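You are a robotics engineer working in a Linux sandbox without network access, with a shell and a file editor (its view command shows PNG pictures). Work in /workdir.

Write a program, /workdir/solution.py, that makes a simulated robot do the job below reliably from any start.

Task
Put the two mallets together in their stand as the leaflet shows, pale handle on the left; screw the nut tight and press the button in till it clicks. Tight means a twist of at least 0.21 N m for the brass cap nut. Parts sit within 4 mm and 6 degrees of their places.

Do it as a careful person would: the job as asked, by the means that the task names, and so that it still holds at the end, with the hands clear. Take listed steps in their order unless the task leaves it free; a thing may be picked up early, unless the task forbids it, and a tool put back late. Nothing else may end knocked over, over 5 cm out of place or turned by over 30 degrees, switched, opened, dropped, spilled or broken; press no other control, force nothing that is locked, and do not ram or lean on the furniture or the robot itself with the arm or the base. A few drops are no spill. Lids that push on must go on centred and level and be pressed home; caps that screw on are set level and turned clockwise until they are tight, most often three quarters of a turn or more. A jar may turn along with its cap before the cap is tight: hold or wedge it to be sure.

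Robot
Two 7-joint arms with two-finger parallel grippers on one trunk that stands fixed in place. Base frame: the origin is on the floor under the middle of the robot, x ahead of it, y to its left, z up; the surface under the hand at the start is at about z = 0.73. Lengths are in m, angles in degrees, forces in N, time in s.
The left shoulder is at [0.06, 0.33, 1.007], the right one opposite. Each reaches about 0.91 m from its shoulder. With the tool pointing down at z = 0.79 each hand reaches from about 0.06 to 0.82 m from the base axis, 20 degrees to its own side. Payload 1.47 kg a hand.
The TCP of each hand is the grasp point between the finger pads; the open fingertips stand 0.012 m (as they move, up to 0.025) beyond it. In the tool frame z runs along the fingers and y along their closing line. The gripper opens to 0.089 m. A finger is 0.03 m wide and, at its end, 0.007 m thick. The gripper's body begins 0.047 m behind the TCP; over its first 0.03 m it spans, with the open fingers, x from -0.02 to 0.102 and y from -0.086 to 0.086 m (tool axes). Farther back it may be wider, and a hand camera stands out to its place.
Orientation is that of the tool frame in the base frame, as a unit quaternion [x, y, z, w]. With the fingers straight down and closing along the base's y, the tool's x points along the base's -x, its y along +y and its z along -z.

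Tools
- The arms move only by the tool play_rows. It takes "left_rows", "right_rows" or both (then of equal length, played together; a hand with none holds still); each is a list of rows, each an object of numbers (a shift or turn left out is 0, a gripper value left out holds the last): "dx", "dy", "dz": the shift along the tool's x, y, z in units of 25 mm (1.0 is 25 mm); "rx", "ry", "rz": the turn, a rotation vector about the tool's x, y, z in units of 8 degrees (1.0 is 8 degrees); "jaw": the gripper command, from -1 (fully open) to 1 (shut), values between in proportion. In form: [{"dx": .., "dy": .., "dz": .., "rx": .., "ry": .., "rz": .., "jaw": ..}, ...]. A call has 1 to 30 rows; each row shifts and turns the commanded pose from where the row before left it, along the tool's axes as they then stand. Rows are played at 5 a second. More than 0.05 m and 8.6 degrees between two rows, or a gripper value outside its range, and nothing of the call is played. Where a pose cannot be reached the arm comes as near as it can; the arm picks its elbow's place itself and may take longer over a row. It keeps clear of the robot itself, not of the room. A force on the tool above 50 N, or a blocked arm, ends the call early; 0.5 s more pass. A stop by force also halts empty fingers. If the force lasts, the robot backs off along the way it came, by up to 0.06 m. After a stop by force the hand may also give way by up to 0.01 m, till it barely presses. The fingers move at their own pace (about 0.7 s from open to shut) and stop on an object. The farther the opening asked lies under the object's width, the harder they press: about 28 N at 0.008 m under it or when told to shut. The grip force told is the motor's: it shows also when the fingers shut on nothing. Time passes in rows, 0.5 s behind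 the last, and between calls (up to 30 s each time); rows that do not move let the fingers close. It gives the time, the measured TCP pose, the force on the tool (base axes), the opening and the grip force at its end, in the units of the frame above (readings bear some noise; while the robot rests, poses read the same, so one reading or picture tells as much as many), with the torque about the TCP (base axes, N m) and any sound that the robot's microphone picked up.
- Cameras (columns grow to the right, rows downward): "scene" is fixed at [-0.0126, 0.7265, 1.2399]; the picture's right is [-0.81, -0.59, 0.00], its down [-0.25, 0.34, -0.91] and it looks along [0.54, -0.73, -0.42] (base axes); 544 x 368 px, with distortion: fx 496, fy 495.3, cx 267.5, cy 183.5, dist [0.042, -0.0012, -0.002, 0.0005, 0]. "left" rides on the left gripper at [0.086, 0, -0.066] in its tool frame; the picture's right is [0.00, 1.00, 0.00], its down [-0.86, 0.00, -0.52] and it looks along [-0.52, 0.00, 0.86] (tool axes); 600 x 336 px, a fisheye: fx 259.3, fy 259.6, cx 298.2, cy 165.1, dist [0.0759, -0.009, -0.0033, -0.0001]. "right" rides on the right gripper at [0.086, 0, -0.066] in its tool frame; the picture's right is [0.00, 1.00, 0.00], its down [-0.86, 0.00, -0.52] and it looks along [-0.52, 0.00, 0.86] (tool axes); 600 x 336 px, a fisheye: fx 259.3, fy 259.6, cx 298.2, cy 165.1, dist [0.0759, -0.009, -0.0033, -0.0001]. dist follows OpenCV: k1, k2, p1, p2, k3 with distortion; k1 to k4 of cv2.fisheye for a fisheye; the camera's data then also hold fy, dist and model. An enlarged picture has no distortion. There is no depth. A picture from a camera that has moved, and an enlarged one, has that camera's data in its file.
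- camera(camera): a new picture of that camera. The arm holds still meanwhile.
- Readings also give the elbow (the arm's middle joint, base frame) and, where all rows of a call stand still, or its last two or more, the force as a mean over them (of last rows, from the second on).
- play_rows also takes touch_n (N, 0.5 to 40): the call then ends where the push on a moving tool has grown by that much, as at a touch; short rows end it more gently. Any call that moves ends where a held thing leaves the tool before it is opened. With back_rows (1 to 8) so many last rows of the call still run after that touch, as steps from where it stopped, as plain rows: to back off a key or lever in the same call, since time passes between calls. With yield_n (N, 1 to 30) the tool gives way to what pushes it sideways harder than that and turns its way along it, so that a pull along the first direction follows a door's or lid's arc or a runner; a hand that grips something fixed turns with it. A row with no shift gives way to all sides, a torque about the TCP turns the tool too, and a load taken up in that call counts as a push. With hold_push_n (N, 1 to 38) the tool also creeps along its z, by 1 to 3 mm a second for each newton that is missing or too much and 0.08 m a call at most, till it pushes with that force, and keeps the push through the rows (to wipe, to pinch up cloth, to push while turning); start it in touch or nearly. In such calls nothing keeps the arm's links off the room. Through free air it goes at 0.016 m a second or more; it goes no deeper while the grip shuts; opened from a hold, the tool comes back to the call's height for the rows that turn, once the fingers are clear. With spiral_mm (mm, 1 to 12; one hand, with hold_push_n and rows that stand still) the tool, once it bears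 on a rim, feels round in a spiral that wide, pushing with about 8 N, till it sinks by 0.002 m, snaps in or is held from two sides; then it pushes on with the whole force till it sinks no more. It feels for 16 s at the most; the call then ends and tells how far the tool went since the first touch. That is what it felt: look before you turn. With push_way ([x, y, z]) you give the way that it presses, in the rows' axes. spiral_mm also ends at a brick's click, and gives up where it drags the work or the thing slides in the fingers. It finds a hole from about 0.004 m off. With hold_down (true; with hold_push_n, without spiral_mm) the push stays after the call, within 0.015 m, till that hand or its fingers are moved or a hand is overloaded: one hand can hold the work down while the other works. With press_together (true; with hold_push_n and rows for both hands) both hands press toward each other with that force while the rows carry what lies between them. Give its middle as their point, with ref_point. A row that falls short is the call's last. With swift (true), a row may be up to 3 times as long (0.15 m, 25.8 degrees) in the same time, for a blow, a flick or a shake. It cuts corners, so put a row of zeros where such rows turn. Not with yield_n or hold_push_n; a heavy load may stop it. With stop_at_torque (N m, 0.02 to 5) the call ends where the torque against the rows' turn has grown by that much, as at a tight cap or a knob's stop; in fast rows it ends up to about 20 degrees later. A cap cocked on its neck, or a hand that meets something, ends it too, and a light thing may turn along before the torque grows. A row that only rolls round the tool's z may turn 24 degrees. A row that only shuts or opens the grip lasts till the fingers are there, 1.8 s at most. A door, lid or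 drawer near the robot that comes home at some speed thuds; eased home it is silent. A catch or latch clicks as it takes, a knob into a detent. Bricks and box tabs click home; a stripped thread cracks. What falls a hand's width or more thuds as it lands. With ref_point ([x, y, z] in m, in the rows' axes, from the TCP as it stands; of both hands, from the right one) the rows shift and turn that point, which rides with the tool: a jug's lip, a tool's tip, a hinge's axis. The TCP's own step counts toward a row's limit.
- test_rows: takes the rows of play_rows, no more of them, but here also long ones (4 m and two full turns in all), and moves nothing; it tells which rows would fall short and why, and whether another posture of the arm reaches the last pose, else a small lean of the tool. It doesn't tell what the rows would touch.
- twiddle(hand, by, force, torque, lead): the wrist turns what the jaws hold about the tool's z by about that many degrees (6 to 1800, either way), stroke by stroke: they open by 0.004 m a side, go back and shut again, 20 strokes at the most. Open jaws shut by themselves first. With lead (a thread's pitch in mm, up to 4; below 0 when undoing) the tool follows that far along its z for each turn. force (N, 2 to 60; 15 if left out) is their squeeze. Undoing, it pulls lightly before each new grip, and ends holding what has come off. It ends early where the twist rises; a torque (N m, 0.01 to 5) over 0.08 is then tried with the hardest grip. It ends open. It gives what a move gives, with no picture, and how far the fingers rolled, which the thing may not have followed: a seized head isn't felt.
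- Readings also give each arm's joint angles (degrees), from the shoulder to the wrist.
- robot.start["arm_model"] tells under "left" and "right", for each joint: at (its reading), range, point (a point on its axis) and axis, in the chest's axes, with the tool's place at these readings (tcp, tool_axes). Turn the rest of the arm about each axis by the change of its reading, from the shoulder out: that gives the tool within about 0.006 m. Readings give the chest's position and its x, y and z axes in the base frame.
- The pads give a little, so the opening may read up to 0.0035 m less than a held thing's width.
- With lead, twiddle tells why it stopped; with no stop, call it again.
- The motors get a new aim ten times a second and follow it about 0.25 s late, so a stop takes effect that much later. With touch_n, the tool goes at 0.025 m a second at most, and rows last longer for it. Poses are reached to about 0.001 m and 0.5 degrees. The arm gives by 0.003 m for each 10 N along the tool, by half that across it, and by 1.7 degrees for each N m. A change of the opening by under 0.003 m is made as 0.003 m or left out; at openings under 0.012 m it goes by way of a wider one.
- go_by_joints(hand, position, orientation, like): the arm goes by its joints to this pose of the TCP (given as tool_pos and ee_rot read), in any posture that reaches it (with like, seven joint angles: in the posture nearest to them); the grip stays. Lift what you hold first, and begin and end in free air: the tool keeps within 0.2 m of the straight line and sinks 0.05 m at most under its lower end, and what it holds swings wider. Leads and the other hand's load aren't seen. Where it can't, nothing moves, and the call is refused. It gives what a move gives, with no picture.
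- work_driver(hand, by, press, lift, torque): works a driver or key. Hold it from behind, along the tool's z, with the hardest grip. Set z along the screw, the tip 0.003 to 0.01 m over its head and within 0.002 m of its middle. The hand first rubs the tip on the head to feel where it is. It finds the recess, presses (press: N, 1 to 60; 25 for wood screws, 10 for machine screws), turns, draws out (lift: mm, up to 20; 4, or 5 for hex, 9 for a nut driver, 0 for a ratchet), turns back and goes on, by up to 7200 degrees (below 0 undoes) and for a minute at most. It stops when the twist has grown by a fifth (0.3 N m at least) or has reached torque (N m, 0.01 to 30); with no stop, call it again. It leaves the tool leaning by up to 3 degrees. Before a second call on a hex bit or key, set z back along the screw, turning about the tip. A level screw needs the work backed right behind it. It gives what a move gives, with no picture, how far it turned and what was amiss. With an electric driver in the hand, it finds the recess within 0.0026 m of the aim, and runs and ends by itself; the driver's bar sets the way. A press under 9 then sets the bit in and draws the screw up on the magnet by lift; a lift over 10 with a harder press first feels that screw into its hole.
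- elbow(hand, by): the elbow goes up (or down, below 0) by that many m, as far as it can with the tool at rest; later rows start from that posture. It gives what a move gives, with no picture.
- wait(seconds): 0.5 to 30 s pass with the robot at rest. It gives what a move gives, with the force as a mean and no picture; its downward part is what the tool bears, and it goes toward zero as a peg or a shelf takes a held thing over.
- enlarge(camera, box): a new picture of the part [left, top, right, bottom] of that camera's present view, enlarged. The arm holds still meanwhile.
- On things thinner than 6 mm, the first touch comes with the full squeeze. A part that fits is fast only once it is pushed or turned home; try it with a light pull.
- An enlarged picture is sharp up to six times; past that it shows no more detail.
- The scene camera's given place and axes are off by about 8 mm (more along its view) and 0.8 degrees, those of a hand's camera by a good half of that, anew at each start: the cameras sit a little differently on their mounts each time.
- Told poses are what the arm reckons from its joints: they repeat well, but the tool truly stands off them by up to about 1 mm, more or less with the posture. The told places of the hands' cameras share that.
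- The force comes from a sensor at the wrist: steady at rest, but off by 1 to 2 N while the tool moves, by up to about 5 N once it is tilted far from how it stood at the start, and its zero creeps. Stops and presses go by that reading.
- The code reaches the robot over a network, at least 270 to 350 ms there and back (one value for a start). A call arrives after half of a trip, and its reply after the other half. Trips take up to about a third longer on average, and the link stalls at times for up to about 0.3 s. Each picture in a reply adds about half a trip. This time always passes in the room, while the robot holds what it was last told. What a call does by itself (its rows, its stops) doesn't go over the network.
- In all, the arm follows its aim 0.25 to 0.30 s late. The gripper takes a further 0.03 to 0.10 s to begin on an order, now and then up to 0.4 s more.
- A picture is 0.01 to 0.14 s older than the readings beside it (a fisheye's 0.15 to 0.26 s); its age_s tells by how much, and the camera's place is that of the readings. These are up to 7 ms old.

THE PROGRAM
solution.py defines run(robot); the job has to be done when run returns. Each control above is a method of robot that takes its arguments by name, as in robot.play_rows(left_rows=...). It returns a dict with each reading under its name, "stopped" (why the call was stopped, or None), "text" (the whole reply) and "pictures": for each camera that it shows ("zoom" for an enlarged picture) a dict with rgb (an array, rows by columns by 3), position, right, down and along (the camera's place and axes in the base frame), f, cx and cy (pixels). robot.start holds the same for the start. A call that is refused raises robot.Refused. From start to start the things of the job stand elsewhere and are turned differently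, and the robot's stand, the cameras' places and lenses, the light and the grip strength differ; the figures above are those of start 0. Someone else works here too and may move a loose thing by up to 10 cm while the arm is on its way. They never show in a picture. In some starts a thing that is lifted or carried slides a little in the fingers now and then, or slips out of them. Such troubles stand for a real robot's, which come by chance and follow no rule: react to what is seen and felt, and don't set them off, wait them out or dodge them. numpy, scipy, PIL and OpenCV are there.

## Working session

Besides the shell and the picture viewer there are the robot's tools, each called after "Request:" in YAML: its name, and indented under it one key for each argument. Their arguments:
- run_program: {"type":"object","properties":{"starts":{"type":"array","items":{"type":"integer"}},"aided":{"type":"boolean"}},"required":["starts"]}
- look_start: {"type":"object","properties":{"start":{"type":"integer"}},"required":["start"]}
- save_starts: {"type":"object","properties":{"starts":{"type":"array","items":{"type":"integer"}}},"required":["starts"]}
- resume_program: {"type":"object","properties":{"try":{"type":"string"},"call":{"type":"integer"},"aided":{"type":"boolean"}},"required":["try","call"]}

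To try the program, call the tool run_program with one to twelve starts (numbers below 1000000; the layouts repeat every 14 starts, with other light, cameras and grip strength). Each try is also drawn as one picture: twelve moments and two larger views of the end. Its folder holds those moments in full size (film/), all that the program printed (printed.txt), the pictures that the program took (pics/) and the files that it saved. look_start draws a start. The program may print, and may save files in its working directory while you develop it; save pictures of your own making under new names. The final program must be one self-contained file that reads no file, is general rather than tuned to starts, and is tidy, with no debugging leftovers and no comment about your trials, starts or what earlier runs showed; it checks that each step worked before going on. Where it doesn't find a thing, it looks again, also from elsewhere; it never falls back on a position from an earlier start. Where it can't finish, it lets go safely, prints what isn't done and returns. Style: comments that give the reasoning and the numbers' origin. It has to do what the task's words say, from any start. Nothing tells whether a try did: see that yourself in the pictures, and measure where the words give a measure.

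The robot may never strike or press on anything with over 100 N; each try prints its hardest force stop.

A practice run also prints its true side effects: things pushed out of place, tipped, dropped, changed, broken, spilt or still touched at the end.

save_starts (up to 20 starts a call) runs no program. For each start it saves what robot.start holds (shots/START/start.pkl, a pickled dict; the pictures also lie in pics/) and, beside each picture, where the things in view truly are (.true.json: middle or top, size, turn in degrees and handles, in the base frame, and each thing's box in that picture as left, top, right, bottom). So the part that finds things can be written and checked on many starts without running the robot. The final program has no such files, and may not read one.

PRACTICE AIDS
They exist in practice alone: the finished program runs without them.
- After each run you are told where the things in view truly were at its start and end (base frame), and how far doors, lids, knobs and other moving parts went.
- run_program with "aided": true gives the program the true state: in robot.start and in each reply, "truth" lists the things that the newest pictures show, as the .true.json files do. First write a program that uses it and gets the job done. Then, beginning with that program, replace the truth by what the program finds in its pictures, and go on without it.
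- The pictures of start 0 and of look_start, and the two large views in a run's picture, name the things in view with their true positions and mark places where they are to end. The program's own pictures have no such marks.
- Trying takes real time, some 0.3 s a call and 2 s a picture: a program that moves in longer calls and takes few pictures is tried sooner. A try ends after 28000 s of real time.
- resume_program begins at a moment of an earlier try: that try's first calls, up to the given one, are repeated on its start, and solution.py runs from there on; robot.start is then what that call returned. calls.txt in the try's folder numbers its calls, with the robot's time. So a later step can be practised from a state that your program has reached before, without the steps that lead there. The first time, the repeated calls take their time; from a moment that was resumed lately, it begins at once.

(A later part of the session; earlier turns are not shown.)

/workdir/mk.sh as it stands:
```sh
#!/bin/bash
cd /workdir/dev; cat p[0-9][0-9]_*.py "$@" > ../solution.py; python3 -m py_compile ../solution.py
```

```bash
cd /workdir/dev; cat p50_bench.py
```

```text
# ---------------------------------------------------------------------------
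# The things on the bench: finding them, and keeping clear of them
# ---------------------------------------------------------------------------
SURE = 0.9              # the least mark that is taken for the thing itself: say, half its colour and 40 % of its edges


def resting(shape, lie, floor=0.0):
    """The pose of a shape turned by `lie`, with its middle over the origin, on a floor that high over the table."""
    T = lie @ shift(-shape.middle)
    return shift((TABLE + floor - apply(T, shape.hull)[:, 2].min()) * Z) @ T


class Thing:
    """It looks the same after a turn by `period` about its z (0: after any). The hand keeps `berth` off it,
    and likes to keep more. `pose` is None while its place is not known."""

    def __init__(self, name, shape, period=0, berth=1.5 * MM):
        self.name, self.shape, self.period, self.berth, self.pose = name, shape, period, berth, None

    @property
    def middle(self):
        return apply(self.pose, self.shape.middle)

    def points(self):
        return apply(self.pose, self.shape.hull)

    def distance(self, points):
        return self.shape.distance(apply(inv(self.pose), points))

    def turns_matter(self, pose):
        return bool(self.period) or abs(pose[2, 2]) < 0.99

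    def is_propped(self, pose):
        return False


class Part(Thing):
    """A part of a mallet. It is gripped between the two heights `zone`, where it is `width` wide (mm).
    `tilts` are the tilts of its axis at which it can lie at rest, the usual one first. `topples` are pairs of
    a tilt at which it can be let go and the one that it then falls to, by its centre of mass."""

    def __init__(self, name, shape, zone, width, tilts, topples=(), period=0):
        super().__init__(name, shape, period)
        self.width, self.lies = width * MM, [turn(Y, tilt) for tilt in tilts]
        self.topples = [(turn(Y, a), turn(Y, b)) for a, b in topples]
        self.tried = []         # the grasps with which a hand has gone for it
        # With one side propped up on something it can rest at other tilts: steps of 16 mm of that rise, up to 50.
        # A part that stands the same either way up has no tilts beyond 90 degrees.
        step, self.tilts = np.degrees(8 * MM / shape.radius), np.array(tilts)
        self.propped = [turn(Y, t) for t in np.arange(step, 90 if tilts == [0, 90] else 180, step)
                        if 0.5 < np.abs(t - self.tilts).min() / step < 3.5]
        # A hold is a frame with y along the closing line, the half sizes (x, z) of what the pads can bear on,
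        # and whether it is a slanted one: round a lying cylinder, for places at the edge of the arms' reach.
        middle, half, slants = shift(np.mean(zone) * MM * Z), np.ptp(zone) / 2 * MM, (-30, -15, 15, 30)
        if period:
            # The cross head can also lie with its bore level, and is then taken by its bored faces.
            self.lies.append(turn(X, 90))
            self.holds = [(middle @ turn(X, roll), (half, half), False) for roll in (0, -90)]
            self.holds += [(middle @ shift(41 * MM * X) @ turn(X, roll + slant), (8 * MM, 0), True)
                           for roll in (0, -90) for slant in slants]
        else:
            self.holds = [(middle @ turn(Z, slant), (0, half), bool(slant)) for slant in (0, *slants)]

    def is_propped(self, pose):
        return np.abs(angle(pose[:3, 2], Z) - self.tilts).min() > 2


class Bench:
    # What the cameras search: the part of the table that the arms can reach.
    MIDDLE, HALF = np.array([0.64, 0.0, TABLE]), np.array([0.27, 0.58])
    CELL = 8 * MM

    def __init__(self):
        self.stand, self.block = Thing("stand", STAND, 180), Thing("fittings block", BLOCK, 180)
        # The leaflet is light, so keep well off it.
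        self.leaflet = Thing("leaflet", LEAFLET, 360, 6 * MM)
        self.pale = Part("pale handle", PALE_HANDLE, (132, 164), 22, [90])
        self.brown = Part("brown handle", BROWN_HANDLE, (132, 164), 22, [90])
        self.cradles = {handle: Thing("cradle", CRADLE) for handle in (self.pale, self.brown)}
        self.ferrules = [Part(f"{which} ferrule", FERRULE, (1, 13), 32, [0, 90], [(45, 0)]) for which in ("first", "second")]
        self.head = Part("dark head", DARK_HEAD, (38, 62), 55, [0, 86, 180])
        self.nut = Part("cap nut", NUT, (0.5, 10.5), 30, [0, 90, 180], [(45, 0), (105, 90)])
        self.cross = Part("cross head", CROSS_HEAD, (6, 40), 46, [0, 90], period=180)
        self.button = Part("button", BUTTON, (13, 22), 27.8, [0, 55, 90, 180], [(105, 90)])
        self.parts = [self.pale, self.brown, *self.ferrules, self.head, self.nut, self.cross, self.button]
        self.things = [self.stand, self.leaflet, self.block, *self.cradles.values(), *self.parts]
        # Until the table has been seen, anything up to 0.12 m high may be on it, and the leaflet at its back.
        cells = grid(self.MIDDLE, self.HALF, self.CELL)
        self.set_clutter(np.where(cells[..., 0] > 0.7, 0.27, 0.12))
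        self.bare = np.zeros(cells.shape[:2], bool)
        self.let_downs = []     # (part, place) wherever a closer look did not show the part

    def known(self, but=()):
        return [t for t in self.things if t.pose is not None and t not in but]

    def holder(self, points):
        """The stand, the block or the cross head, if the body with these points rests on it."""
        under = np.r_[points[:, :2].mean(0), points[:, 2].min() - 3 * MM]
        return next((t for t in (self.stand, self.block, self.cross) if t.pose is not None and t.distance(under) < 0), None)

    def front(self):
        """The x of the table's near edge, or of the nearest place that is searched."""
        return grid(self.MIDDLE, self.HALF, self.CELL)[self.bare, 0].min(initial=self.MIDDLE[0])

    # --- room
    def set_clutter(self, heights):
        """Keep the distance to the nearest unnamed thing for each cell of the space over the table."""
        taken = np.pad(heights[..., None] > np.arange(48) * self.CELL, ((10, 10), (10, 10), (0, 0)))
        self.clutter = (ndimage.distance_transform_edt(~taken) - 0.5) * self.CELL if taken.any() else np.ones(taken.shape)
        self.corner = self.MIDDLE - np.r_[(np.array(taken.shape[:2]) - 1) / 2 * self.CELL, 0]

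    def to_clutter(self, points):
        cell = np.clip(np.round((points - self.corner) / self.CELL).astype(int), 0, np.array(self.clutter.shape) - 1)
        return self.clutter[tuple(np.moveaxis(cell, -1, 0))]

    def clearance(self, points, but=()):
        """How far each point is from the nearest thing on the table."""
        return np.min([self.to_clutter(points)] + [t.distance(points) for t in self.known(but)], 0)

    def room(self, points, radii, ignore=()):
        """For each set of balls: below 0 if one comes too near to something, else up to 1 for ample room."""
        radii = np.broadcast_to(radii, points.shape[:2])
        # Fingertips are meant to come within 2 mm of the table; from all else 12 mm beyond its berth is ample.
        shares = [(points[..., 2] - radii - TABLE).min(1) / (0.5 * MM) - 1, (self.to_clutter(points) - radii).min(1) / (12 * MM)]
        # Until the stand is found, take the wall and the shelf to be as near as they can be.
        at_stand = points - (self.MIDDLE - 0.07 * X + 0.17 * Y if self.stand.pose is None else self.stand.pose[:3, 3])
        shares += [(box.distance(apply(box.back, at_stand)) - radii).min(1) / (30 * MM) for box in WALL_AND_SHELF]
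        for thing in self.known(ignore):
            gap = np.sqrt(((points - thing.middle) ** 2).sum(2)) - thing.shape.radius - radii
            near = gap < thing.berth + 12 * MM
            gap[near] = thing.distance(points[near]) - radii[near]
            shares.append((gap.min(1) - thing.berth) / (12 * MM))
        worst = np.min(shares, 0)
        return np.where(worst < 0, worst, np.sqrt(np.clip(shares, 0, 1).prod(0)))

    def map_clutter(self, views):
        """Space is empty where a camera sees the table through it. What is left over, named things apart,
        is clutter; that covers whatever else lies about."""
        cells = grid(self.MIDDLE, self.HALF, self.CELL)
        levels = cells[:, :, None] + np.arange(34)[:, None] * self.CELL * Z
        empty, other = np.zeros(levels.shape[:3], bool), np.zeros(cells.shape[:2], bool)
        for view in views:
            unnamed = view.free.copy()
            for thing in self.known():
                view.paint_out(unnamed, thing.points())
            pixels = view.project(levels)
            empty |= view.sample(view.made_of("table") * view.free, pixels) > 0.5
            other |= view.sample(unnamed, pixels[:, :, 0]) > 0.99
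        # Specks of the floor can have the table's hue; the table is the one large patch.
        patches = ndimage.label(ndimage.binary_opening(empty[..., 0], np.ones((3, 3))))[0]
        self.bare = empty[..., 0] & ndimage.binary_fill_holes(patches == 1 + np.bincount(patches.ravel(), minlength=2)[1:].argmax())
        top = cv2.fillConvexPoly(np.zeros(other.shape, np.uint8), cv2.convexHull(np.argwhere(self.bare)[:, ::-1]), 1)
        foot = ndimage.binary_opening(other & ~self.bare & ndimage.binary_erosion(top, iterations=2), np.ones((2, 2)))
        self.set_clutter(foot * np.cumprod(~empty, 2).sum(2) * self.CELL)

    # --- finding
    def is_vacant(self, thing, pose):
        return all(t.distance(apply(pose, thing.shape.middle)) > 0 for t in self.known([thing, *self.cradles.values()]))

    def can_be_at(self, thing, pose):
        """A thing is not inside another one, a raised one has its holder under it, and a propped one a prop."""
        points = apply(pose, np.vstack([thing.shape.skin(4 * MM), thing.shape.middle]))
        if thing.is_propped(pose) and self.clearance(points, [thing]).min() > 5 * MM:
            return False
        if thing not in self.cradles and points[:, 2].min() > TABLE + 4 * MM and not self.holder(points):
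            return False
        # The handles lie sunk into the cradle.
        return all(t.distance(points).min() > -4 * MM for t in self.known([thing, *self.cradles.values()]))

    def match(self, thing, views, pose):
        """Fit the thing's edges, moving it over the table from `pose`. Returns the share confirmed, and its pose."""
        def move(v):
            return frame @ nudge(v) @ inv(frame)

        # A propped part is also free to tilt, about its level y, and to rise with that.
        frame = shift(apply(pose, thing.shape.middle)) @ turn(Z, heading(pose[:3, 1]) - 90)
        rise, tilt = (1, np.degrees(3 * MM / thing.shape.radius)) if thing.is_propped(pose) else (0.1, 0.05)
        reach = 2 + thing.shape.radius / MM / 30
        v, support = fit(views, [Placed(thing.shape, pose)], move, (reach, reach, rise, 0.05, tilt, 2 if thing.turns_matter(pose) else 0.01),
                         reach * MM, self.known([thing, *self.cradles.values()]))
        return support[0], move(v) @ pose

    def examine(self, thing, views, pose, half=15 * MM):
        """Match the thing near `pose`, by colour and then by edges. Returns its mark and its pose."""
        colour, pose = search(views, thing.shape, pose, half, np.arange(-9, 10, 3) if thing.turns_matter(pose) else [0])[0]
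        edges, pose = self.match(thing, views, pose)
        return mark(colour, edges), pose

    def candidates(self, thing, views, rest, turns=None, over=None):
        """Marked poses of the thing, lying as in `rest`, on the table or `over` a holder."""
        middle, half = (self.MIDDLE, self.HALF) if over is None else (over.middle, np.ptp(over.points(), axis=0)[:2] / 2)
        if turns is None:
            turns = np.arange(0, max(thing.period or 360 * thing.turns_matter(rest), 1), 12)
        leads = [pose for score, pose in search(views, thing.shape, shift(middle * [1, 1, 0]) @ rest, half, turns, 8)
                 if score > 0.15 and self.is_vacant(thing, pose)][:3]
        if not thing.period and thing.turns_matter(rest):
            # Coarsely, a lying part looks much the same either way round.
            leads += [yawed(pose, thing.shape.middle, 180) for pose in leads]
        return [self.examine(thing, views, pose) for pose in leads]

    def adopt(self, found):
        """Give places to things from (mark, pose, thing), the best matches first, so look-alikes sort themselves out."""
        def rank(score, pose, thing):
            return 0.3 * sum(t is thing and norm(apply(pose, t.shape.middle) - p) < 20 * MM for t, p in self.let_downs) - score

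        for score, pose, thing in sorted(found, key=lambda f: rank(*f)):
            if score > SURE and thing.pose is None and self.can_be_at(thing, pose):
                thing.pose = pose
                if thing in self.cradles and thing.points()[:, 2].min() > TABLE + CRADLE_RISE / 2:
                    self.cradles[thing].pose = pose

    def find(self, thing, views, turns=None):
        """Look for a thing that stands on the table."""
        thing.pose = None
        self.adopt([(*f, thing) for f in self.candidates(thing, views, shift(TABLE * Z), turns)])

    def find_leaflet(self, views):
        """Its lowest 50 mm look alike from anywhere, and give the line on which it stands. Along that line
        it stands where its face covers the most card and the least table."""
        leads = search(views, LEAFLET_FOOT, shift(self.MIDDLE), self.HALF, np.arange(-24, 25, 4), 4)
        line = max((self.match(self.leaflet, views, pose) for _, pose in leads), key=lambda f: f[0])[1]
        poses = np.array([line @ shift(along * Y) for along in np.arange(-0.24, 0.25, 0.005)])
        face = apply(poses, LEAFLET_FACE)
        cover = sum(view.sample((view.made_of("card") - view.made_of("table")) * view.free, view.project(face)) for view in views)
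        edges, pose = self.match(self.leaflet, views, poses[cover.sum(1).argmax()])
        # Seven tenths of the face are blank card; at least half of that has to have been seen.
        if cover.mean(1).max() > 0.35 and edges > 0.35:
            self.leaflet.pose = pose

    def find_parts(self, parts, views, fallen):
        """Look afresh for the block and these parts; for the `fallen` ones in every lie."""
        earlier = {part: part.pose for part in parts if part.pose is not None}
        for part in parts:
            part.pose = None
        self.find(self.block, views)
        found = [(*self.examine(part, views, pose), part) for part, pose in earlier.items()]
        for part in parts:
            floors = [(0, None), (BLOCK_TOP, self.block), (HOLE_FLOOR, self.stand)]
            if part in fallen:
                floors += [(STAND_TOP, self.stand), (CROSS_TOP, self.cross)]
            if part in self.cradles:
                floors = [(0, None), (CRADLE_RISE, None)]
            for lie, (floor, over) in itertools.product(part.lies if part in fallen else part.lies[:1], floors):
                if over is None or over.pose is not None:
                    found += [(*f, part) for f in self.candidates(part, views, resting(part.shape, lie, floor), over=over)]
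        self.adopt(found)
        for part in fallen:
            part.pose = None
            own = sorted((f for f in found if f[2] is part and self.is_vacant(part, f[1])), key=lambda f: -f[0])
            self.adopt(own + self.propped_candidates(part, views, [apply(f[1], part.shape.middle) for f in own]))

    def propped_candidates(self, part, views, places):
        """(mark, pose, part) with the part leaning on something, at the first two places that lie apart."""
        found = []
        for place in places[:1] + [p for p in places if norm(p - places[0]) > part.shape.radius][:1]:
            leads = [search(views, part.shape, shift(place * [1, 1, 0]) @ resting(part.shape, lie), 12 * MM, np.arange(0, 360, 12))[0]
                     for lie in part.propped]
            for _, pose in sorted(leads, key=lambda f: -f[0])[:4]:
                score, pose = self.examine(part, views, pose, 5 * MM)
                # With more freedom it matches a little better, even where the part lies flat.
                found.append((score - 0.08, pose, part))
        return found

    @staticmethod
    def sighting(view, pose):
        """The stand's pose as this view alone shows it, or None. Its edges are matched from `pose` and from where
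        its colour lies, and from several distances, which the colour does not tell."""
        middle, away = apply(pose, STAND.middle), unit(apply(pose, STAND.middle) - view.eye)
        coloured = (search([view], STAND, pose, 25 * MM, [0])[0][1] - pose)[:3, 3] / MM
        v, support = max((fit([view], [Placed(STAND, pose)], lambda v: about(middle, nudge(v)), (8, 8, 8, 0.3, 0.3, 2), 3 * MM,
                              start=np.r_[off + far * away, 0, 0, 0]) for off in (0, coloured) for far in (0, -8, 8)),
                         key=lambda f: f[1][0])
        # A true match has about 0.8 of the edges in place, a false one 0.5 at the most.
        return about(middle, nudge(v)) @ pose if support[0] > 0.6 else None

    def calibrate(self, camera, views):
        """Find the camera's true place on its mount from views of the stand. Returns the stand's pose."""
        stand, marks, seen = self.stand.pose, STAND.hull[::40], {}

        def misfit(v):
            eyes = [view.told @ nudge(v[:6]) @ shift(off * MM) for view, off in zip(seen, v[12:].reshape(-1, 3))]
            pixels = [view.lens.project(apply(inv(eye) @ stand @ nudge(v[6:12]), marks)) - seen[view] for view, eye in zip(seen, eyes)]
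            # The mount is off by about 5 mm and 0.5 degrees, the stand stands level on the table,
            # and each told pose is off by some 0.4 mm.
            return np.r_[np.ravel(pixels), v / np.r_[[5] * 3, [0.5] * 3, 10, 10, 0.7, 0.05, 0.05, 3, [0.4] * 3 * len(seen)]]

        # Each view that matches makes the next guess better, so one that does not gets a second turn.
        v = np.zeros(12)
        for view in views * 2:
            view.take_mount()
            if view not in seen and (pose := self.sighting(view, stand @ nudge(v[6:12]))) is not None:
                seen[view] = view.project(apply(pose, marks))
                v = least_squares(misfit, np.r_[v, 0, 0, 0]).x
                camera.mount = nudge(v[:6])
        if len(seen) < 3:
            raise Setback("the stand's edges do not match the pictures")
        return stand @ nudge(v[6:12])


def learn_table_hue(view):
    """The commonest hue over the work area is the table's."""
    pixels = view.project(grid(Bench.MIDDLE, Bench.HALF, 4 * MM)).reshape(-1, 2)
    hues = view.sample(view.hue(), pixels)[view.sample(view.free, pixels) > 0.99]
    # It is also the least red thing there, so climb to the peak from that side.
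    hue = np.median(hues[hues[:, 0] < np.percentile(hues[:, 0], 25)], 0)
    for _ in range(5):
        hue = hues[np.linalg.norm(hues - hue, axis=1) < 0.05].mean(0)
    view.camera.table_hue = hue


def overlook(arm, point, height=0.43):
    """A wide picture straight down on a point of the table, or as straight as the arm manages."""
    options = list(itertools.product((0, 10, 20, 30, 40), (height, height - 0.05), (-20, 0, 20)))
    arm.go_to_one_of([arm.viewpoint(point, distance, arm.bearing(point), tilt, roll) for tilt, distance, roll in options],
                     np.array([tilt / 10 + (height - distance) * 10 + abs(roll) / 50 for tilt, distance, roll in options]))
    view = arm.photo()
    if arm.camera.table_hue is None:
        learn_table_hue(view)
    return view


def circle_stand(arm, bench):
    """Pictures of the stand with the camera rolled and leaning various ways: only so do its errors show."""
    point, views = bench.stand.middle, []
    options = list(itertools.product((0.27, 0.32, 0.37), range(-75, 76, 25), range(0, 51, 10), (-30, -15, 0, 15, 30)))
    # The wrist has room for a half turn toward the arm's own side only.
    for side, tilt, roll in ((-50, 30, 0), (0, 10, 90), (50, 35, 170)):
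        side, roll = side * arm.outward, roll * arm.outward
        arm.go_to_one_of(
            [arm.viewpoint(point, d, arm.bearing(point) + s, t, roll + r + s) for d, s, t, r in options],
            np.array([(d - 0.27) * 15 + abs(s - side) / 30 + abs(t - tilt) / 15 + abs(r) / 25 for d, s, t, r in options]))
        views.append(arm.photo(bench.stand.points()))
    return views
```

```bash
cd /workdir/dev; cat p60_plan.py
```

```text
# ---------------------------------------------------------------------------
# Choosing grasps. Costs are in one rough unit: 1 is a slight drawback, AWKWARD is worth a detour.
# ---------------------------------------------------------------------------
EVERY_YAW = np.arange(0, 360, 15)
CLEARANCE = 2 * MM      # of the fingertips over what a part stands on: twice the error of the told poses
OPENING = 14 * MM       # beyond a part's width, on the way to it and from it
HOVER = 12 * MM         # of a part's foot over what it is to go on
AWKWARD = 5.5

Plan = namedtuple("Plan", "cost arm grasp way posture")


def tip_corners(gap):
    return np.array([(x, y, fingertip(gap)) for x in (-PAD, PAD) for y in (-gap / 2 - 7 * MM, gap / 2 + 7 * MM)])


def lift_over(tool, height):
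    """How far the tool has to rise for its fingertips to be at that height."""
    return max(height - apply(tool, tip_corners(30 * MM))[:, 2].min(), 0)


def alike_yaws(part, pose):
    """The turns about the vertical after which the part looks the same."""
    return (0, 180) if part.period else (0,) if part.turns_matter(pose) else EVERY_YAW


class Seat:
    """A place for a part, with its `pose` there.

    The part meets its host `rise` above that, and is first held aside so that the `host`'s tip shows. The
    fingers stay above the part's height `floor`, and leave by way of the height `top`. Where it has to be
    `exact`, slanted holds are not good enough."""

    def __init__(self, part, pose, rise=0.0, host=None, floor=None, top=0.0, exact=False, coaxial=False):
        heights = apply(pose, part.shape.hull)[:, 2]
        self.part, self.pose, self.rise, self.host, self.exact, self.coaxial = part, pose, rise, host, exact, coaxial
        self.floor, self.top = heights.min() if floor is None else pose[2, 3] + floor, max(heights.max(), top)
        self.goals = np.array([yawed(pose, part.shape.middle, yaw) for yaw in alike_yaws(part, pose)])

    def ways(self, grasp):
        """For each yaw the tool's poses: looking, over the seat, half way down, at the seat, and clear again."""
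        tools = self.goals @ grasp
        ways = np.repeat(tools[:, None], 5, 1)
        ways[..., 2, 3] += np.r_[np.array([1, 1, 0.5, 0]) * (self.rise + HOVER), lift_over(tools[0], self.top + 5 * MM)]
        if self.host is not None:
            # What lies toward the camera's side of the load is not hidden by the fingers. Go back from there
            # until the load does not hide it either, with 8 mm to spare. A camera that hangs far under the
            # hand would have the host between itself and the load, so that hand stays short of the host too.
            ahead = unit((tools[:, :3, 0] + tools[:, :3, 2] * (-1 if -0.8 < tools[0, 2, 0] < 0 else 1)) * [1, 1, 0])
            asides = self.part.shape.hull[:, 0].max() + np.arange(22, 100, 10) * MM
            hidden = blocked(self.host + np.outer(asides - 19 * MM, ahead[0]), apply(ways[0, 0], EYE),
                             self.part.shape, ways[0, 0] @ inv(grasp), 0)
            # A glimpse through the load's bore does not count.
            ways[:, 0, :3, 3] -= (asides[hidden].max(initial=asides[0] - 10 * MM) + 10 * MM) * ahead
        return ways


class Spot(Seat):
    """A place on the table, where a part let go as in `lie` comes to rest as in `rest`. It is planned 6 mm
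    high: where the fingertips reach the table first, the part drops that little."""

    def __init__(self, part, place, lie, rest):
        super().__init__(part, place @ resting(part.shape, lie, 6 * MM))
        self.floor, self.rest = TABLE, place @ resting(part.shape, rest)


def grasps(part, start, floor, seat):
    """Grasps (cost, the tool in the part's frame) with which the part can be taken from `start`, where the
    fingers have to stay above the height `floor`, and be put at the seat."""
    ups = np.array([start[2, :3], seat.pose[2, :3]])
    floors = np.array([floor - start[2, 3], seat.floor - seat.pose[2, 3]]) + CLEARANCE
    tip, (skin, berths) = fingertip(part.width), hand_skin(round(part.width / MM) + 1)
    corners = np.vstack([tip_corners(part.width), tip_corners(part.width + OPENING)])
    # Where the middle of the hold may lie between the pads.
    spots = np.array([(x, 0, z) for x in np.arange(-14, 15) * MM for z in tip - np.arange(-2, 32) * MM])
    found = []
    # The pads give enough to turn a nut with the tool a few degrees off its axis; each degree adds 4 mm of reach.
    pitches = (0, 2, 4, 6) if seat.coaxial else range(-60, 181, 15)
    for (frame, half, slanted), pitch, roll in itertools.product(part.holds, pitches, (0, 180)):
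        R = (frame @ leaning(0, pitch) @ turn(Z, roll))[:3, :3]
        tilts, askew = np.array([angle(-R[:, 2], up) for up in ups]), np.abs(ups @ R[:, 1])
        if slanted:
            possible = not seat.exact and 0.1 < askew[0] and askew.max() < 0.55
        else:
            # Negative pitches would only repeat the others, turned by half a turn.
            possible = pitch >= 0 and askew.max() < 0.3
        if not possible or tilts[0] > 70 or tilts[1] > 92 or (seat.coaxial and tilts[1] > 12):
            continue
        # A grip is the better, the more of the hold lies well inside the pads, which are 36 mm long.
        bearing = grid(np.zeros(3), half, 2 * MM).reshape(-1, 3)[:, [0, 2, 1]] @ frame[:3, :3].T @ R
        x, _, z = np.moveaxis(spots[:, None] + bearing, -1, 0)
        hold = np.clip(np.min([PAD - np.abs(x), tip - z, z - tip + 36 * MM], 0) / (8 * MM), 0, 1).mean(1)
        origins = frame[:3, 3] - spots @ R.T
        hold[(origins @ ups.T + (corners @ R.T @ ups.T).min(0) < floors).any(1)] = -1
        if seat.coaxial:
            hold[np.abs(spots[:, 0]) > 0.5 * MM] = -1
        # With the camera underneath, the pictures are taken at a grazing angle.
        cost = 2 * max(0, -(ups @ R[:, 0]).min()) + (tilts[0] / 50) ** 2 + 1.5 * slanted + 2 * askew[0]
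        cost += seat.coaxial * pitch ** 2 / 4
        # A grasp that has been tried twice already may be what keeps the part from its place.
        cost += 1.5 * max(sum(np.allclose(R, tried[:3, :3]) for tried in part.tried) - 1, 0)
        # Where room is short, a grip near one edge of the pads may still be possible.
        chosen = {}
        for side in (0, 1, -1):
            liking = hold - 2 * np.abs(spots[:, 0]) + 2 * spots[:, 2] + side * 30 * spots[:, 0]
            while hold[i := liking.argmax()] > 0.12 and liking[i] > -1 and i not in chosen:
                grasp = shift(origins[i])
                grasp[:3, :3] = R
                if min((apply(T @ grasp, skin)[:, 2] - berths).min() for T in (start, seat.pose)) < TABLE:
                    break
                if (part.shape.distance(apply(grasp, skin)) > 1.5 * berths - 0.5 * MM).all():
                    chosen[i] = (cost + 3 * (1 - hold[i]) + 0.8 * abs(side), grasp)
                else:
                    # The part would touch the hand itself: try 4 mm nearer the tips.
                    liking[spots[:, 2] < spots[i, 2] + 4 * MM] = -2
        found += chosen.values()
    return sorted(found, key=lambda f: f[0])


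def best_way(arm, ways, gap, extra=0.0, ignore=(), beside=None):
    """The way that suits the arm best and leaves the hand room: (cost, index, posture at its start)."""
    q, costs = arm.postures(ways, beside)
    costs = costs + extra
    alive = np.flatnonzero(np.isfinite(costs))
    if len(alive):
        room = arm.hand_room(ways[alive].reshape(-1, 4, 4), gap, ignore=ignore).reshape(len(alive), -1).min(1)
        costs[alive] = np.where(room < 0, np.inf, costs[alive] + 2 * (1 - room))
    return costs.min(), costs.argmin(), q[costs.argmin()]


def best_placing(arm, seat, grasp, extra=0.0, beside=None):
    """As best_way, for a seat; the load needs room too where it is held aside."""
    part, ways = seat.part, seat.ways(grasp)
    free = arm.bench.room(apply(ways[:, 0] @ inv(grasp), part.shape.hull), 0, [part]) >= 0
    return best_way(arm, ways, part.width + OPENING, np.where(free, extra, np.inf), [part], beside)


def takings(arms, start, seat):
    """Plans to take the seat's part from the pose `start`, with grasps that suit the seat, the best grasps first."""
    bench, part = arms[0].bench, seat.part
    points = apply(start, part.shape.hull)
    holder = bench.holder(points)
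    # The fingers' height over the block is seen to by grasps().
    ignore = [part, holder] if holder is bench.block else [part]
    for (cost, grasp), arm in itertools.product(grasps(part, start, points[:, 2].min() if holder else TABLE, seat), arms):
        # The fingers come straight down, from so high that the camera has the whole part in view.
        tools = np.array([yawed(start, part.shape.middle, yaw) @ grasp for yaw in alike_yaws(part, start)])
        ways = np.repeat(tools[:, None], 4, 1)
        ways[..., 2, 3] += np.array([1, 0.6, 0.3, 0]) * max(60 * MM, lift_over(tools[0], points[:, 2].max() + 25 * MM))
        taking, i, posture = best_way(arm, ways, part.width + OPENING, ignore=ignore)
        if np.isfinite(taking):
            yield Plan(cost + taking, arm, grasp, ways[i], posture)


def best_plan(plans, seat, enough=6):
    """The best of the first few plans that also get the part to the seat; one of infinite cost if none does."""
    whole = (plan._replace(cost=plan.cost + best_placing(plan.arm, seat, plan.grasp)[0]) for plan in plans)
    return min(itertools.islice((plan for plan in whole if np.isfinite(plan.cost)), enough),
               key=lambda plan: plan.cost, default=Plan(np.inf, None, None, None, None))


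def free_spots(bench, arms, part, count=4):
    """Bare places on the table, the roomiest and the handiest for both arms first."""
    cells = grid(bench.MIDDLE, bench.HALF, bench.CELL)
    room = bench.clearance(cells + 10 * MM * Z, [part])
    bare = ndimage.distance_transform_edt(np.pad(bench.bare, 1))[1:-1, 1:-1] * bench.CELL
    # A tool that points straight down reaches 0.7 m from the shoulder; near the stand or behind it, it is hemmed in.
    reach = np.max([np.linalg.norm((cells - arm.chain.points[0])[..., :2], axis=2) for arm in arms], 0)
    cost = (2 * np.maximum(part.shape.radius + 0.05 - np.minimum(room, bare), 0) + np.maximum(reach - 0.62, 0)
            + np.maximum(0.1 - bench.stand.distance(cells), 0) + 0.3 * (cells[..., 0] > bench.stand.middle[0]))
    # What topples or rolls should have 0.1 m to go to the table's edge.
    cost += 1.5 * np.maximum(bench.front() + 0.1 - cells[..., 0], 0)
    cost[np.minimum(room, bare) < part.shape.radius + 12 * MM] = np.inf
    spots = []
    while len(spots) < count and np.isfinite(cost.min()):
        spots.append(cells[np.unravel_index(cost.argmin(), cost.shape)] * [1, 1, 0])
        cost[np.linalg.norm((cells - spots[-1])[..., :2], axis=2) < 0.05] = np.inf
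    return spots
```

```bash
cd /workdir; ./mk.sh d_log.py; rm -rf /tmp/dev_bak6; mkdir /tmp/dev_bak6; cp dev/p[0-9]*.py /tmp/dev_bak6; df -h /workdir | tail -1
```

```text
/dev/vda        252G  9.7G   72G  12% /
```

Request:
run_program:
  starts: [148,149,150,151,152,153,154,155,156,157]

```text
start 148: the program ran to its end; ended at 818 s after 288 calls; force stops 0; side effects: none; picture: runs/041_start148/film.png
truly, at the start (base frame, m): pale studded handle middle [0.602, 0.343, 0.758], turned -60.0 degrees; brass ferrule middle [0.559, -0.004, 0.757], turned -85.0 degrees; dark tapered head middle [0.774, 0.1, 0.767], turned 27.0 degrees; brown bored handle middle [0.551, 0.395, 0.758], turned -60.0 degrees; brass ferrule middle [0.563, -0.054, 0.757], turned -85.0 degrees; pale cross head middle [0.577, -0.251, 0.753], turned 9.0 degrees; brass cap nut middle [0.568, -0.1, 0.758], turned -85.0 degrees; dark wooden button middle [0.479, -0.088, 0.742], turned -103.0 degrees; fittings block middle [0.565, -0.076, 0.74], turned -85.0 degrees; handle cradle middle [0.551, 0.354, 0.741], turned -60.0 degrees; pale segment middle [0.525, -0.419, 0.741], turned -80.0 degrees; pale segment middle [0.597, -0.419, 0.741], turned -82.0 degrees
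truly, at the end (base frame, m): pale studded handle middle [0.675, 0.23, 0.847], turned 176.0 degrees; brass ferrule middle [0.675, 0.11, 0.865], turned -87.0 degrees; dark tapered head middle [0.675, 0.231, 0.909], turned -81.0 degrees; brown bored handle middle [0.675, 0.11, 0.828], turned -46.0 degrees; brass ferrule middle [0.676, 0.231, 0.865], turned 102.0 degrees; pale cross head middle [0.675, 0.11, 0.895], turned 90.0 degrees; brass cap nut middle [0.675, 0.23, 0.955], turned -102.0 degrees; dark wooden button middle [0.675, 0.11, 0.918], turned -103.0 degrees; pale segment middle [0.525, -0.419, 0.741], turned -80.0 degrees; handle cradle middle [0.551, 0.354, 0.741], turned -60.0 degrees; pale segment middle [0.525, -0.497, 0.741], turned -106.0 degrees; pale segment middle [0.597, -0.419, 0.741], turned -82.0 degrees; dark segment middle [0.525, -0.575, 0.741], turned -91.0 degrees; red segment middle [0.597, -0.497, 0.741], turned -115.0 degrees
Both mallets stand assembled; the nut is tight, the button in.
calls 288 time 818.1 cpu 190

start 149: the program ran to its end; ended at 1250 s after 422 calls; force stops 0; side effects: none; picture: runs/041_start149/film.png
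truly, at the start (base frame, m): pale studded handle middle [0.554, 0.187, 0.758], turned -86.0 degrees; brass ferrule middle [0.459, -0.202, 0.757], turned -94.0 degrees; dark tapered head middle [0.502, 0.034, 0.767], turned 136.0 degrees; brown bored handle middle [0.531, 0.256, 0.758], turned -86.0 degrees; brass ferrule middle [0.456, -0.252, 0.757], turned -94.0 degrees; pale cross head middle [0.762, -0.355, 0.753], turned -97.0 degrees; brass cap nut middle [0.453, -0.299, 0.758], turned -94.0 degrees; dark wooden button middle [0.562, -0.168, 0.742], turned 70.0 degrees; handle cradle middle [0.513, 0.219, 0.741], turned -86.0 degrees; fittings block middle [0.454, -0.274, 0.74], turned -94.0 degrees; pale segment middle [0.547, -0.569, 0.741], turned -82.0 degrees; pale segment middle [0.475, -0.569, 0.741], turned -80.0 degrees; red segment middle [0.547, -0.647, 0.741], turned -115.0 degrees; pale segment middle [0.475, -0.647, 0.741], turned -106.0 degrees; clear press plate middle [0.687, -0.65, 0.742], turned -90.0 degrees; mallet leaflet middle [0.839, 0.115, 0.863], turned -83.0 degrees
truly, at the end (base frame, m): pale studded handle middle [0.626, 0.08, 0.847], turned 151.0 degrees; brass ferrule middle [0.626, 0.08, 0.865], turned 177.0 degrees; dark tapered head middle [0.625, 0.08, 0.909], turned 16.0 degrees; brown bored handle middle [0.625, -0.04, 0.828], turned -120.0 degrees; brass ferrule middle [0.625, -0.04, 0.865], turned -109.0 degrees; pale cross head middle [0.625, -0.04, 0.895], turned -90.0 degrees; brass cap nut middle [0.626, 0.08, 0.955], turned -132.0 degrees; dark wooden button middle [0.625, -0.04, 0.918], turned 70.0 degrees; fittings block middle [0.454, -0.274, 0.74], turned -94.0 degrees; handle cradle middle [0.513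, 0.22, 0.741], turned -86.0 degrees; pale segment middle [0.475, -0.569, 0.741], turned -80.0 degrees; pale segment middle [0.547, -0.569, 0.741], turned -82.0 degrees; pale segment middle [0.475, -0.647, 0.741], turned -106.0 degrees
Setback: the brown handle slipped out of the fingers.
Setback: the cross head is not where it was seen.
Setback: the cross head slipped out of the fingers.
Both mallets stand assembled; the nut is tight, the button in.
calls 422 time 1249.5 cpu 360

start 150: the program ran to its end; ended at 856 s after 287 calls; force stops 0; side effects: none; picture: runs/041_start150/film.png
truly, at the start (base frame, m): pale studded handle middle [0.469, 0.27, 0.758], turned -89.0 degrees; brass ferrule middle [0.423, 0.032, 0.757], turned -78.0 degrees; dark tapered head middle [0.52, -0.217, 0.767], turned 178.0 degrees; brown bored handle middle [0.449, 0.34, 0.758], turned -89.0 degrees; brass ferrule middle [0.434, -0.017, 0.757], turned -78.0 degrees; pale cross head middle [0.673, -0.293, 0.753], turned 108.0 degrees; brass cap nut middle [0.444, -0.063, 0.758], turned -78.0 degrees; dark wooden button middle [0.56, -0.058, 0.742], turned 131.0 degrees; handle cradle middle [0.429, 0.305, 0.741], turned -89.0 degrees; fittings block middle [0.439, -0.038, 0.74], turned -78.0 degrees; pale segment middle [0.425, -0.469, 0.741], turned -80.0 degrees; pale segment middle [0.497, -0.469, 0.741], turned -82.0 degrees; mallet leaflet middle [0.728, 0.035, 0.863], turned -93.0 degrees
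truly, at the end (base frame, m): pale studded handle middle [0.575, 0.18, 0.847], turned -51.0 degrees; brass ferrule middle [0.575, 0.18, 0.865], turned -179.0 degrees; dark tapered head middle [0.575, 0.18, 0.909], turned 134.0 degrees; brown bored handle middle [0.575, 0.06, 0.828], turned -31.0 degrees; brass ferrule middle [0.575, 0.06, 0.865], turned -79.0 degrees; pale cross head middle [0.575, 0.06, 0.895], turned -90.0 degrees; brass cap nut middle [0.575, 0.18, 0.955], turned -128.0 degrees; dark wooden button middle [0.575, 0.06, 0.918], turned 131.0 degrees; handle cradle middle [0.429, 0.305, 0.741], turned -89.0 degrees; pale segment middle [0.425, -0.469, 0.741], turned -80.0 degrees; pale segment middle [0.497, -0.469, 0.741], turned -82.0 degrees; pale segment middle [0.425, -0.547, 0.741], turned -106.0 degrees; red segment middle [0.497, -0.547, 0.741], turned -115.0 degrees; dark segment middle [0.425, -0.625, 0.741], turned -91.0 degrees; pale segment middle [0.497, -0.625, 0.741], turned -108.0 degrees
Both mallets stand assembled; the nut is tight, the button in.
calls 287 time 855.6 cpu 218

start 151: the program ran to its end; ended at 883 s after 314 calls; force stops 0; side effects: mallet ferrule on the floor; picture: runs/041_start151/film.png
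truly, at the start (base frame, m): pale studded handle middle [0.593, 0.417, 0.758], turned -117.0 degrees; brass ferrule middle [0.568, -0.058, 0.757], turned -107.0 degrees; dark tapered head middle [0.679, -0.174, 0.767], turned 178.0 degrees; brown bored handle middle [0.607, 0.488, 0.758], turned -117.0 degrees; brass ferrule middle [0.553, -0.105, 0.757], turned -107.0 degrees; pale cross head middle [0.807, -0.155, 0.753], turned -86.0 degrees; brass cap nut middle [0.539, -0.15, 0.758], turned -107.0 degrees; dark wooden button middle [0.65, -0.081, 0.742], turned -59.0 degrees; fittings block middle [0.547, -0.126, 0.74], turned -107.0 degrees; handle cradle middle [0.574, 0.466, 0.741], turned -117.0 degrees; pale segment middle [0.525, -0.419, 0.741], turned -80.0 degrees; pale segment middle [0.597, -0.419, 0.741], turned -82.0 degrees
truly, at the end (base frame, m): pale studded handle middle [0.675, 0.23, 0.847], turned -178.0 degrees; brass ferrule middle [0.536, -0.88, 0.016], turned 6.0 degrees; dark tapered head middle [0.679, -0.174, 0.767], turned 178.0 degrees; brown bored handle middle [0.675, 0.11, 0.828], turned -45.0 degrees; brass ferrule middle [0.675, 0.23, 0.865], turned -166.0 degrees; pale cross head middle [0.755, -0.231, 0.753], turned -75.0 degrees; brass cap nut middle [0.539, -0.15, 0.758], turned -107.0 degrees; dark wooden button middle [0.65, -0.081, 0.742], turned -59.0 degrees; pale segment middle [0.525, -0.419, 0.741], turned -80.0 degrees; pale segment middle [0.525, -0.497, 0.741], turned -106.0 degrees; pale segment middle [0.597, -0.419, 0.741], turned -82.0 degrees; handle cradle middle [0.574, 0.465, 0.741], turned -117.0 degrees; dark segment middle [0.525, -0.575, 0.741], turned -91.0 degrees; red segment middle [0.597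, -0.497, 0.741], turned -115.0 degrees; fittings block middle [0.547, -0.126, 0.74], turned -107.0 degrees
Setback: the cross head is not where it was seen.
Setback: the first ferrule slipped out of the fingers.
Setback: the second ferrule was not found.
Setback: the second ferrule was not found.
Setback: the second ferrule was not found.
Setback: the second ferrule was not found.
Not done: second ferrule, dark head, cap nut, cross head, button.
calls 314 time 882.4 cpu 455

start 152: the program ran to its end; ended at 867 s after 284 calls; force stops 0; side effects: none; picture: runs/041_start152/film.png
truly, at the start (base frame, m): pale studded handle middle [0.711, 0.357, 0.758], turned -83.0 degrees; brass ferrule middle [0.584, -0.062, 0.757], turned -96.0 degrees; dark tapered head middle [0.54, 0.102, 0.767], turned -89.0 degrees; brown bored handle middle [0.684, 0.424, 0.758], turned -83.0 degrees; brass ferrule middle [0.579, -0.111, 0.757], turned -96.0 degrees; pale cross head middle [0.837, -0.152, 0.753], turned -37.0 degrees; brass cap nut middle [0.575, -0.158, 0.758], turned -96.0 degrees; dark wooden button middle [0.81, -0.017, 0.742], turned -1.0 degrees; fittings block middle [0.577, -0.133, 0.74], turned -96.0 degrees; pale segment middle [0.575, -0.419, 0.741], turned -80.0 degrees; pale segment middle [0.647, -0.419, 0.741], turned -82.0 degrees
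truly, at the end (base frame, m): pale studded handle middle [0.724, 0.23, 0.847], turned -122.0 degrees; brass ferrule middle [0.725, 0.23, 0.865], turned -21.0 degrees; dark tapered head middle [0.725, 0.23, 0.909], turned -167.0 degrees; brown bored handle middle [0.725, 0.11, 0.828], turned -105.0 degrees; brass ferrule middle [0.725, 0.11, 0.865], turned -19.0 degrees; pale cross head middle [0.725, 0.11, 0.895], turned 90.0 degrees; brass cap nut middle [0.724, 0.23, 0.955], turned -113.0 degrees; dark wooden button middle [0.725, 0.11, 0.918], turned 0.0 degrees; pale segment middle [0.575, -0.419, 0.741], turned -80.0 degrees; pale segment middle [0.575, -0.497, 0.741], turned -106.0 degrees; pale segment middle [0.647, -0.419, 0.741], turned -82.0 degrees; dark segment middle [0.575, -0.575, 0.741], turned -91.0 degrees; fittings block middle [0.577, -0.133, 0.74], turned -96.0 degrees; handle cradle middle [0.668, 0.387, 0.741], turned -83.0 degrees; red segment middle [0.647, -0.497, 0.741], turned -115.0 degrees
Both mallets stand assembled; the nut is tight, the button in.
calls 284 time 867.2 cpu 194

start 153: the program ran to its end; ended at 835 s after 273 calls; force stops 0; side effects: none; picture: runs/041_start153/film.png
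truly, at the start (base frame, m): pale studded handle middle [0.579, 0.322, 0.758], turned -79.0 degrees; brass ferrule middle [0.483, -0.138, 0.757], turned -73.0 degrees; dark tapered head middle [0.459, 0.158, 0.767], turned 172.0 degrees; brown bored handle middle [0.547, 0.387, 0.758], turned -79.0 degrees; brass ferrule middle [0.497, -0.186, 0.757], turned -73.0 degrees; pale cross head middle [0.642, -0.172, 0.753], turned -20.0 degrees; brass cap nut middle [0.51, -0.231, 0.758], turned -73.0 degrees; dark wooden button middle [0.493, -0.035, 0.742], turned 112.0 degrees; fittings block middle [0.503, -0.207, 0.74], turned -73.0 degrees; handle cradle middle [0.534, 0.349, 0.741], turned -79.0 degrees; long pale square blank middle [0.75, -0.32, 1.288], turned -88.0 degrees
truly, at the end (base frame, m): pale studded handle middle [0.575, 0.18, 0.847], turned -27.0 degrees; brass ferrule middle [0.575, 0.06, 0.865], turned -74.0 degrees; dark tapered head middle [0.575, 0.18, 0.909], turned 80.0 degrees; brown bored handle middle [0.575, 0.06, 0.828], turned -30.0 degrees; brass ferrule middle [0.575, 0.18, 0.865], turned 151.0 degrees; pale cross head middle [0.575, 0.06, 0.895], turned 90.0 degrees; brass cap nut middle [0.574, 0.18, 0.955], turned -99.0 degrees; dark wooden button middle [0.575, 0.06, 0.918], turned 112.0 degrees; pale segment middle [0.425, -0.469, 0.741], turned -80.0 degrees; pale segment middle [0.497, -0.469, 0.741], turned -82.0 degrees; handle cradle middle [0.534, 0.349, 0.741], turned -79.0 degrees; pale segment middle [0.425, -0.547, 0.741], turned -106.0 degrees; fittings block middle [0.503, -0.207, 0.74], turned -73.0 degrees; red segment middle [0.497, -0.547, 0.741], turned -115.0 degrees; dark segment middle [0.425, -0.625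, 0.741], turned -91.0 degrees; pale segment middle [0.497, -0.625, 0.741], turned -108.0 degrees
Both mallets stand assembled; the nut is tight, the button in.
calls 273 time 835.0 cpu 201

start 154: the program ran to its end; ended at 886 s after 305 calls; force stops 0; side effects: none; picture: runs/041_start154/film.png
truly, at the start (base frame, m): pale studded handle middle [0.548, 0.295, 0.758], turned -116.0 degrees; brass ferrule middle [0.52, -0.163, 0.757], turned -85.0 degrees; dark tapered head middle [0.509, -0.011, 0.767], turned -11.0 degrees; brown bored handle middle [0.562, 0.366, 0.758], turned -116.0 degrees; brass ferrule middle [0.525, -0.213, 0.757], turned -85.0 degrees; pale cross head middle [0.691, -0.347, 0.753], turned -173.0 degrees; brass cap nut middle [0.529, -0.26, 0.758], turned -85.0 degrees; dark wooden button middle [0.452, -0.213, 0.742], turned 68.0 degrees; handle cradle middle [0.528, 0.344, 0.741], turned -116.0 degrees; fittings block middle [0.527, -0.235, 0.74], turned -85.0 degrees; mallet leaflet middle [0.792, -0.021, 0.863], turned -96.0 degrees
truly, at the end (base frame, m): pale studded handle middle [0.625, 0.129, 0.847], turned -38.0 degrees; brass ferrule middle [0.625, 0.13, 0.865], turned 160.0 degrees; dark tapered head middle [0.625, 0.13, 0.909], turned -129.0 degrees; brown bored handle middle [0.625, 0.01, 0.828], turned -45.0 degrees; brass ferrule middle [0.625, 0.01, 0.865], turned -84.0 degrees; pale cross head middle [0.625, 0.01, 0.895], turned -90.0 degrees; brass cap nut middle [0.625, 0.129, 0.955], turned -79.0 degrees; dark wooden button middle [0.625, 0.01, 0.918], turned 68.0 degrees; handle cradle middle [0.528, 0.344, 0.741], turned -116.0 degrees; pale segment middle [0.475,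 -0.519, 0.741], turned -80.0 degrees; fittings block middle [0.527, -0.235, 0.74], turned -85.0 degrees; pale segment middle [0.547, -0.519, 0.741], turned -82.0 degrees; pale segment middle [0.475, -0.597, 0.741], turned -106.0 degrees; red segment middle [0.547, -0.597, 0.741], turned -115.0 degrees
Both mallets stand assembled; the nut is tight, the button in.
calls 305 time 885.7 cpu 210

start 155: the program ran to its end; ended at 958 s after 310 calls; force stops 0; side effects: none; picture: runs/041_start155/film.png
truly, at the start (base frame, m): pale studded handle middle [0.589, 0.324, 0.758], turned -55.0 degrees; brass ferrule middle [0.516, -0.127, 0.757], turned -85.0 degrees; dark tapered head middle [0.444, 0.007, 0.767], turned -95.0 degrees; brown bored handle middle [0.534, 0.37, 0.758], turned -55.0 degrees; brass ferrule middle [0.52, -0.177, 0.757], turned -85.0 degrees; pale cross head middle [0.695, -0.049, 0.753], turned -75.0 degrees; brass cap nut middle [0.524, -0.224, 0.758], turned -85.0 degrees; dark wooden button middle [0.748, -0.169, 0.742], turned -90.0 degrees; fittings block middle [0.522, -0.199, 0.74], turned -85.0 degrees; handle cradle middle [0.537, 0.33, 0.741], turned -55.0 degrees
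truly, at the end (base frame, m): pale studded handle middle [0.625, 0.129, 0.847], turned 23.0 degrees; brass ferrule middle [0.625, 0.13, 0.865], turned -71.0 degrees; dark tapered head middle [0.626, 0.129, 0.909], turned -67.0 degrees; brown bored handle middle [0.625, 0.01, 0.828], turned -45.0 degrees; brass ferrule middle [0.625, 0.01, 0.865], turned -84.0 degrees; pale cross head middle [0.625, 0.01, 0.895], turned -89.0 degrees; brass cap nut middle [0.625, 0.129, 0.955], turned -37.0 degrees; dark wooden button middle [0.625, 0.01, 0.918], turned -90.0 degrees; handle cradle middle [0.537, 0.33, 0.741], turned -55.0 degrees; pale segment middle [0.475, -0.519, 0.741], turned -80.0 degrees; fittings block middle [0.522, -0.199, 0.74], turned -85.0 degrees; pale segment middle [0.547, -0.519, 0.741], turned -82.0 degrees; pale segment middle [0.475, -0.597, 0.741], turned -106.0 degrees; red segment middle [0.547, -0.597, 0.741], turned -115.0 degrees
Setback: the cross head slipped out of the fingers.
Both mallets stand assembled; the nut is tight, the button in.
calls 310 time 958.2 cpu 244

start 156: the program ran to its end; ended at 973 s after 328 calls; force stops 0; side effects: none; picture: runs/041_start156/film.png
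truly, at the start (base frame, m): pale studded handle middle [0.67, 0.266, 0.758], turned -106.0 degrees; brass ferrule middle [0.599, -0.171, 0.757], turned -82.0 degrees; dark tapered head middle [0.612, 0.005, 0.767], turned -70.0 degrees; brown bored handle middle [0.671, 0.338, 0.758], turned -106.0 degrees; brass ferrule middle [0.606, -0.22, 0.757], turned -82.0 degrees; pale cross head middle [0.746, -0.287, 0.753], turned -54.0 degrees; brass cap nut middle [0.612, -0.267, 0.758], turned -82.0 degrees; dark wooden button middle [0.536, -0.437, 0.742], turned -2.0 degrees; fittings block middle [0.609, -0.242, 0.74], turned -82.0 degrees; handle cradle middle [0.642, 0.31, 0.741], turned -106.0 degrees; pale segment middle [0.525, -0.569, 0.741], turned -80.0 degrees; pale segment middle [0.597, -0.569, 0.741], turned -82.0 degrees
truly, at the end (base frame, m): pale studded handle middle [0.675, 0.08, 0.847], turned -136.0 degrees; brass ferrule middle [0.675, 0.079, 0.865], turned -1.0 degrees; dark tapered head middle [0.675, 0.079, 0.909], turned -76.0 degrees; brown bored handle middle [0.675, -0.04, 0.828], turned -120.0 degrees; brass ferrule middle [0.674, -0.04, 0.865], turned -82.0 degrees; pale cross head middle [0.674, -0.041, 0.895], turned 90.0 degrees; brass cap nut middle [0.675, 0.08, 0.955], turned -119.0 degrees; dark wooden button middle [0.675, -0.04, 0.918], turned -2.0 degrees; pale segment middle [0.525, -0.569, 0.741], turned -80.0 degrees; fittings block middle [0.609, -0.242, 0.74], turned -82.0 degrees; handle cradle middle [0.642, 0.31, 0.741], turned -106.0 degrees; pale segment middle [0.597, -0.569, 0.741], turned -82.0 degrees
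Setback: the fingertips did not meet the button.
Both mallets stand assembled; the nut is tight, the button in.
calls 328 time 973.2 cpu 220

start 157: the program ran to its end; ended at 1047 s after 368 calls; force stops 0; side effects: none; picture: runs/041_start157/film.png
truly, at the start (base frame, m): pale studded handle middle [0.535, 0.274, 0.758], turned -119.0 degrees; brass ferrule middle [0.529, -0.132, 0.757], turned -89.0 degrees; dark tapered head middle [0.439, -0.287, 0.767], turned -33.0 degrees; brown bored handle middle [0.553, 0.345, 0.758], turned -119.0 degrees; brass ferrule middle [0.529, -0.182, 0.757], turned -89.0 degrees; pale cross head middle [0.641, -0.188, 0.753], turned 153.0 degrees; brass cap nut middle [0.529, -0.229, 0.758], turned -89.0 degrees; dark wooden button middle [0.495, -0.385, 0.742], turned 5.0 degrees; fittings block middle [0.529, -0.204, 0.74], turned -89.0 degrees; handle cradle middle [0.518, 0.324, 0.741], turned -119.0 degrees; pale segment middle [0.475, -0.519, 0.741], turned -80.0 degrees; pale segment middle [0.547, -0.519, 0.741], turned -82.0 degrees; pale segment middle [0.475, -0.597, 0.741], turned -106.0 degrees
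truly, at the end (base frame, m): pale studded handle middle [0.625, 0.129, 0.847], turned -46.0 degrees; brass ferrule middle [0.625, 0.129, 0.865], turned -165.0 degrees; dark tapered head middle [0.625, 0.129, 0.909], turned -79.0 degrees; brown bored handle middle [0.625, 0.01, 0.828], turned -45.0 degrees; brass ferrule middle [0.625, 0.011, 0.865], turned -94.0 degrees; pale cross head middle [0.625, 0.01, 0.895], turned -91.0 degrees; brass cap nut middle [0.625, 0.129, 0.955], turned -119.0 degrees; dark wooden button middle [0.625, 0.01, 0.918], turned 4.0 degrees; handle cradle middle [0.518, 0.324, 0.741], turned -119.0 degrees; pale segment middle [0.475, -0.519, 0.741], turned -80.0 degrees; fittings block middle [0.529, -0.204, 0.74], turned -90.0 degrees; pale segment middle [0.547, -0.519, 0.741], turned -82.0 degrees; pale segment middle [0.475, -0.597, 0.741], turned -106.0 degrees; red segment middle [0.547, -0.597, 0.741], turned -115.0 degrees
Setback: the second ferrule slipped out of the fingers.
Setback: the second ferrule slipped out of the fingers.
Both mallets stand assembled; the nut is tight, the button in.
calls 368 time 1046.6 cpu 275
```

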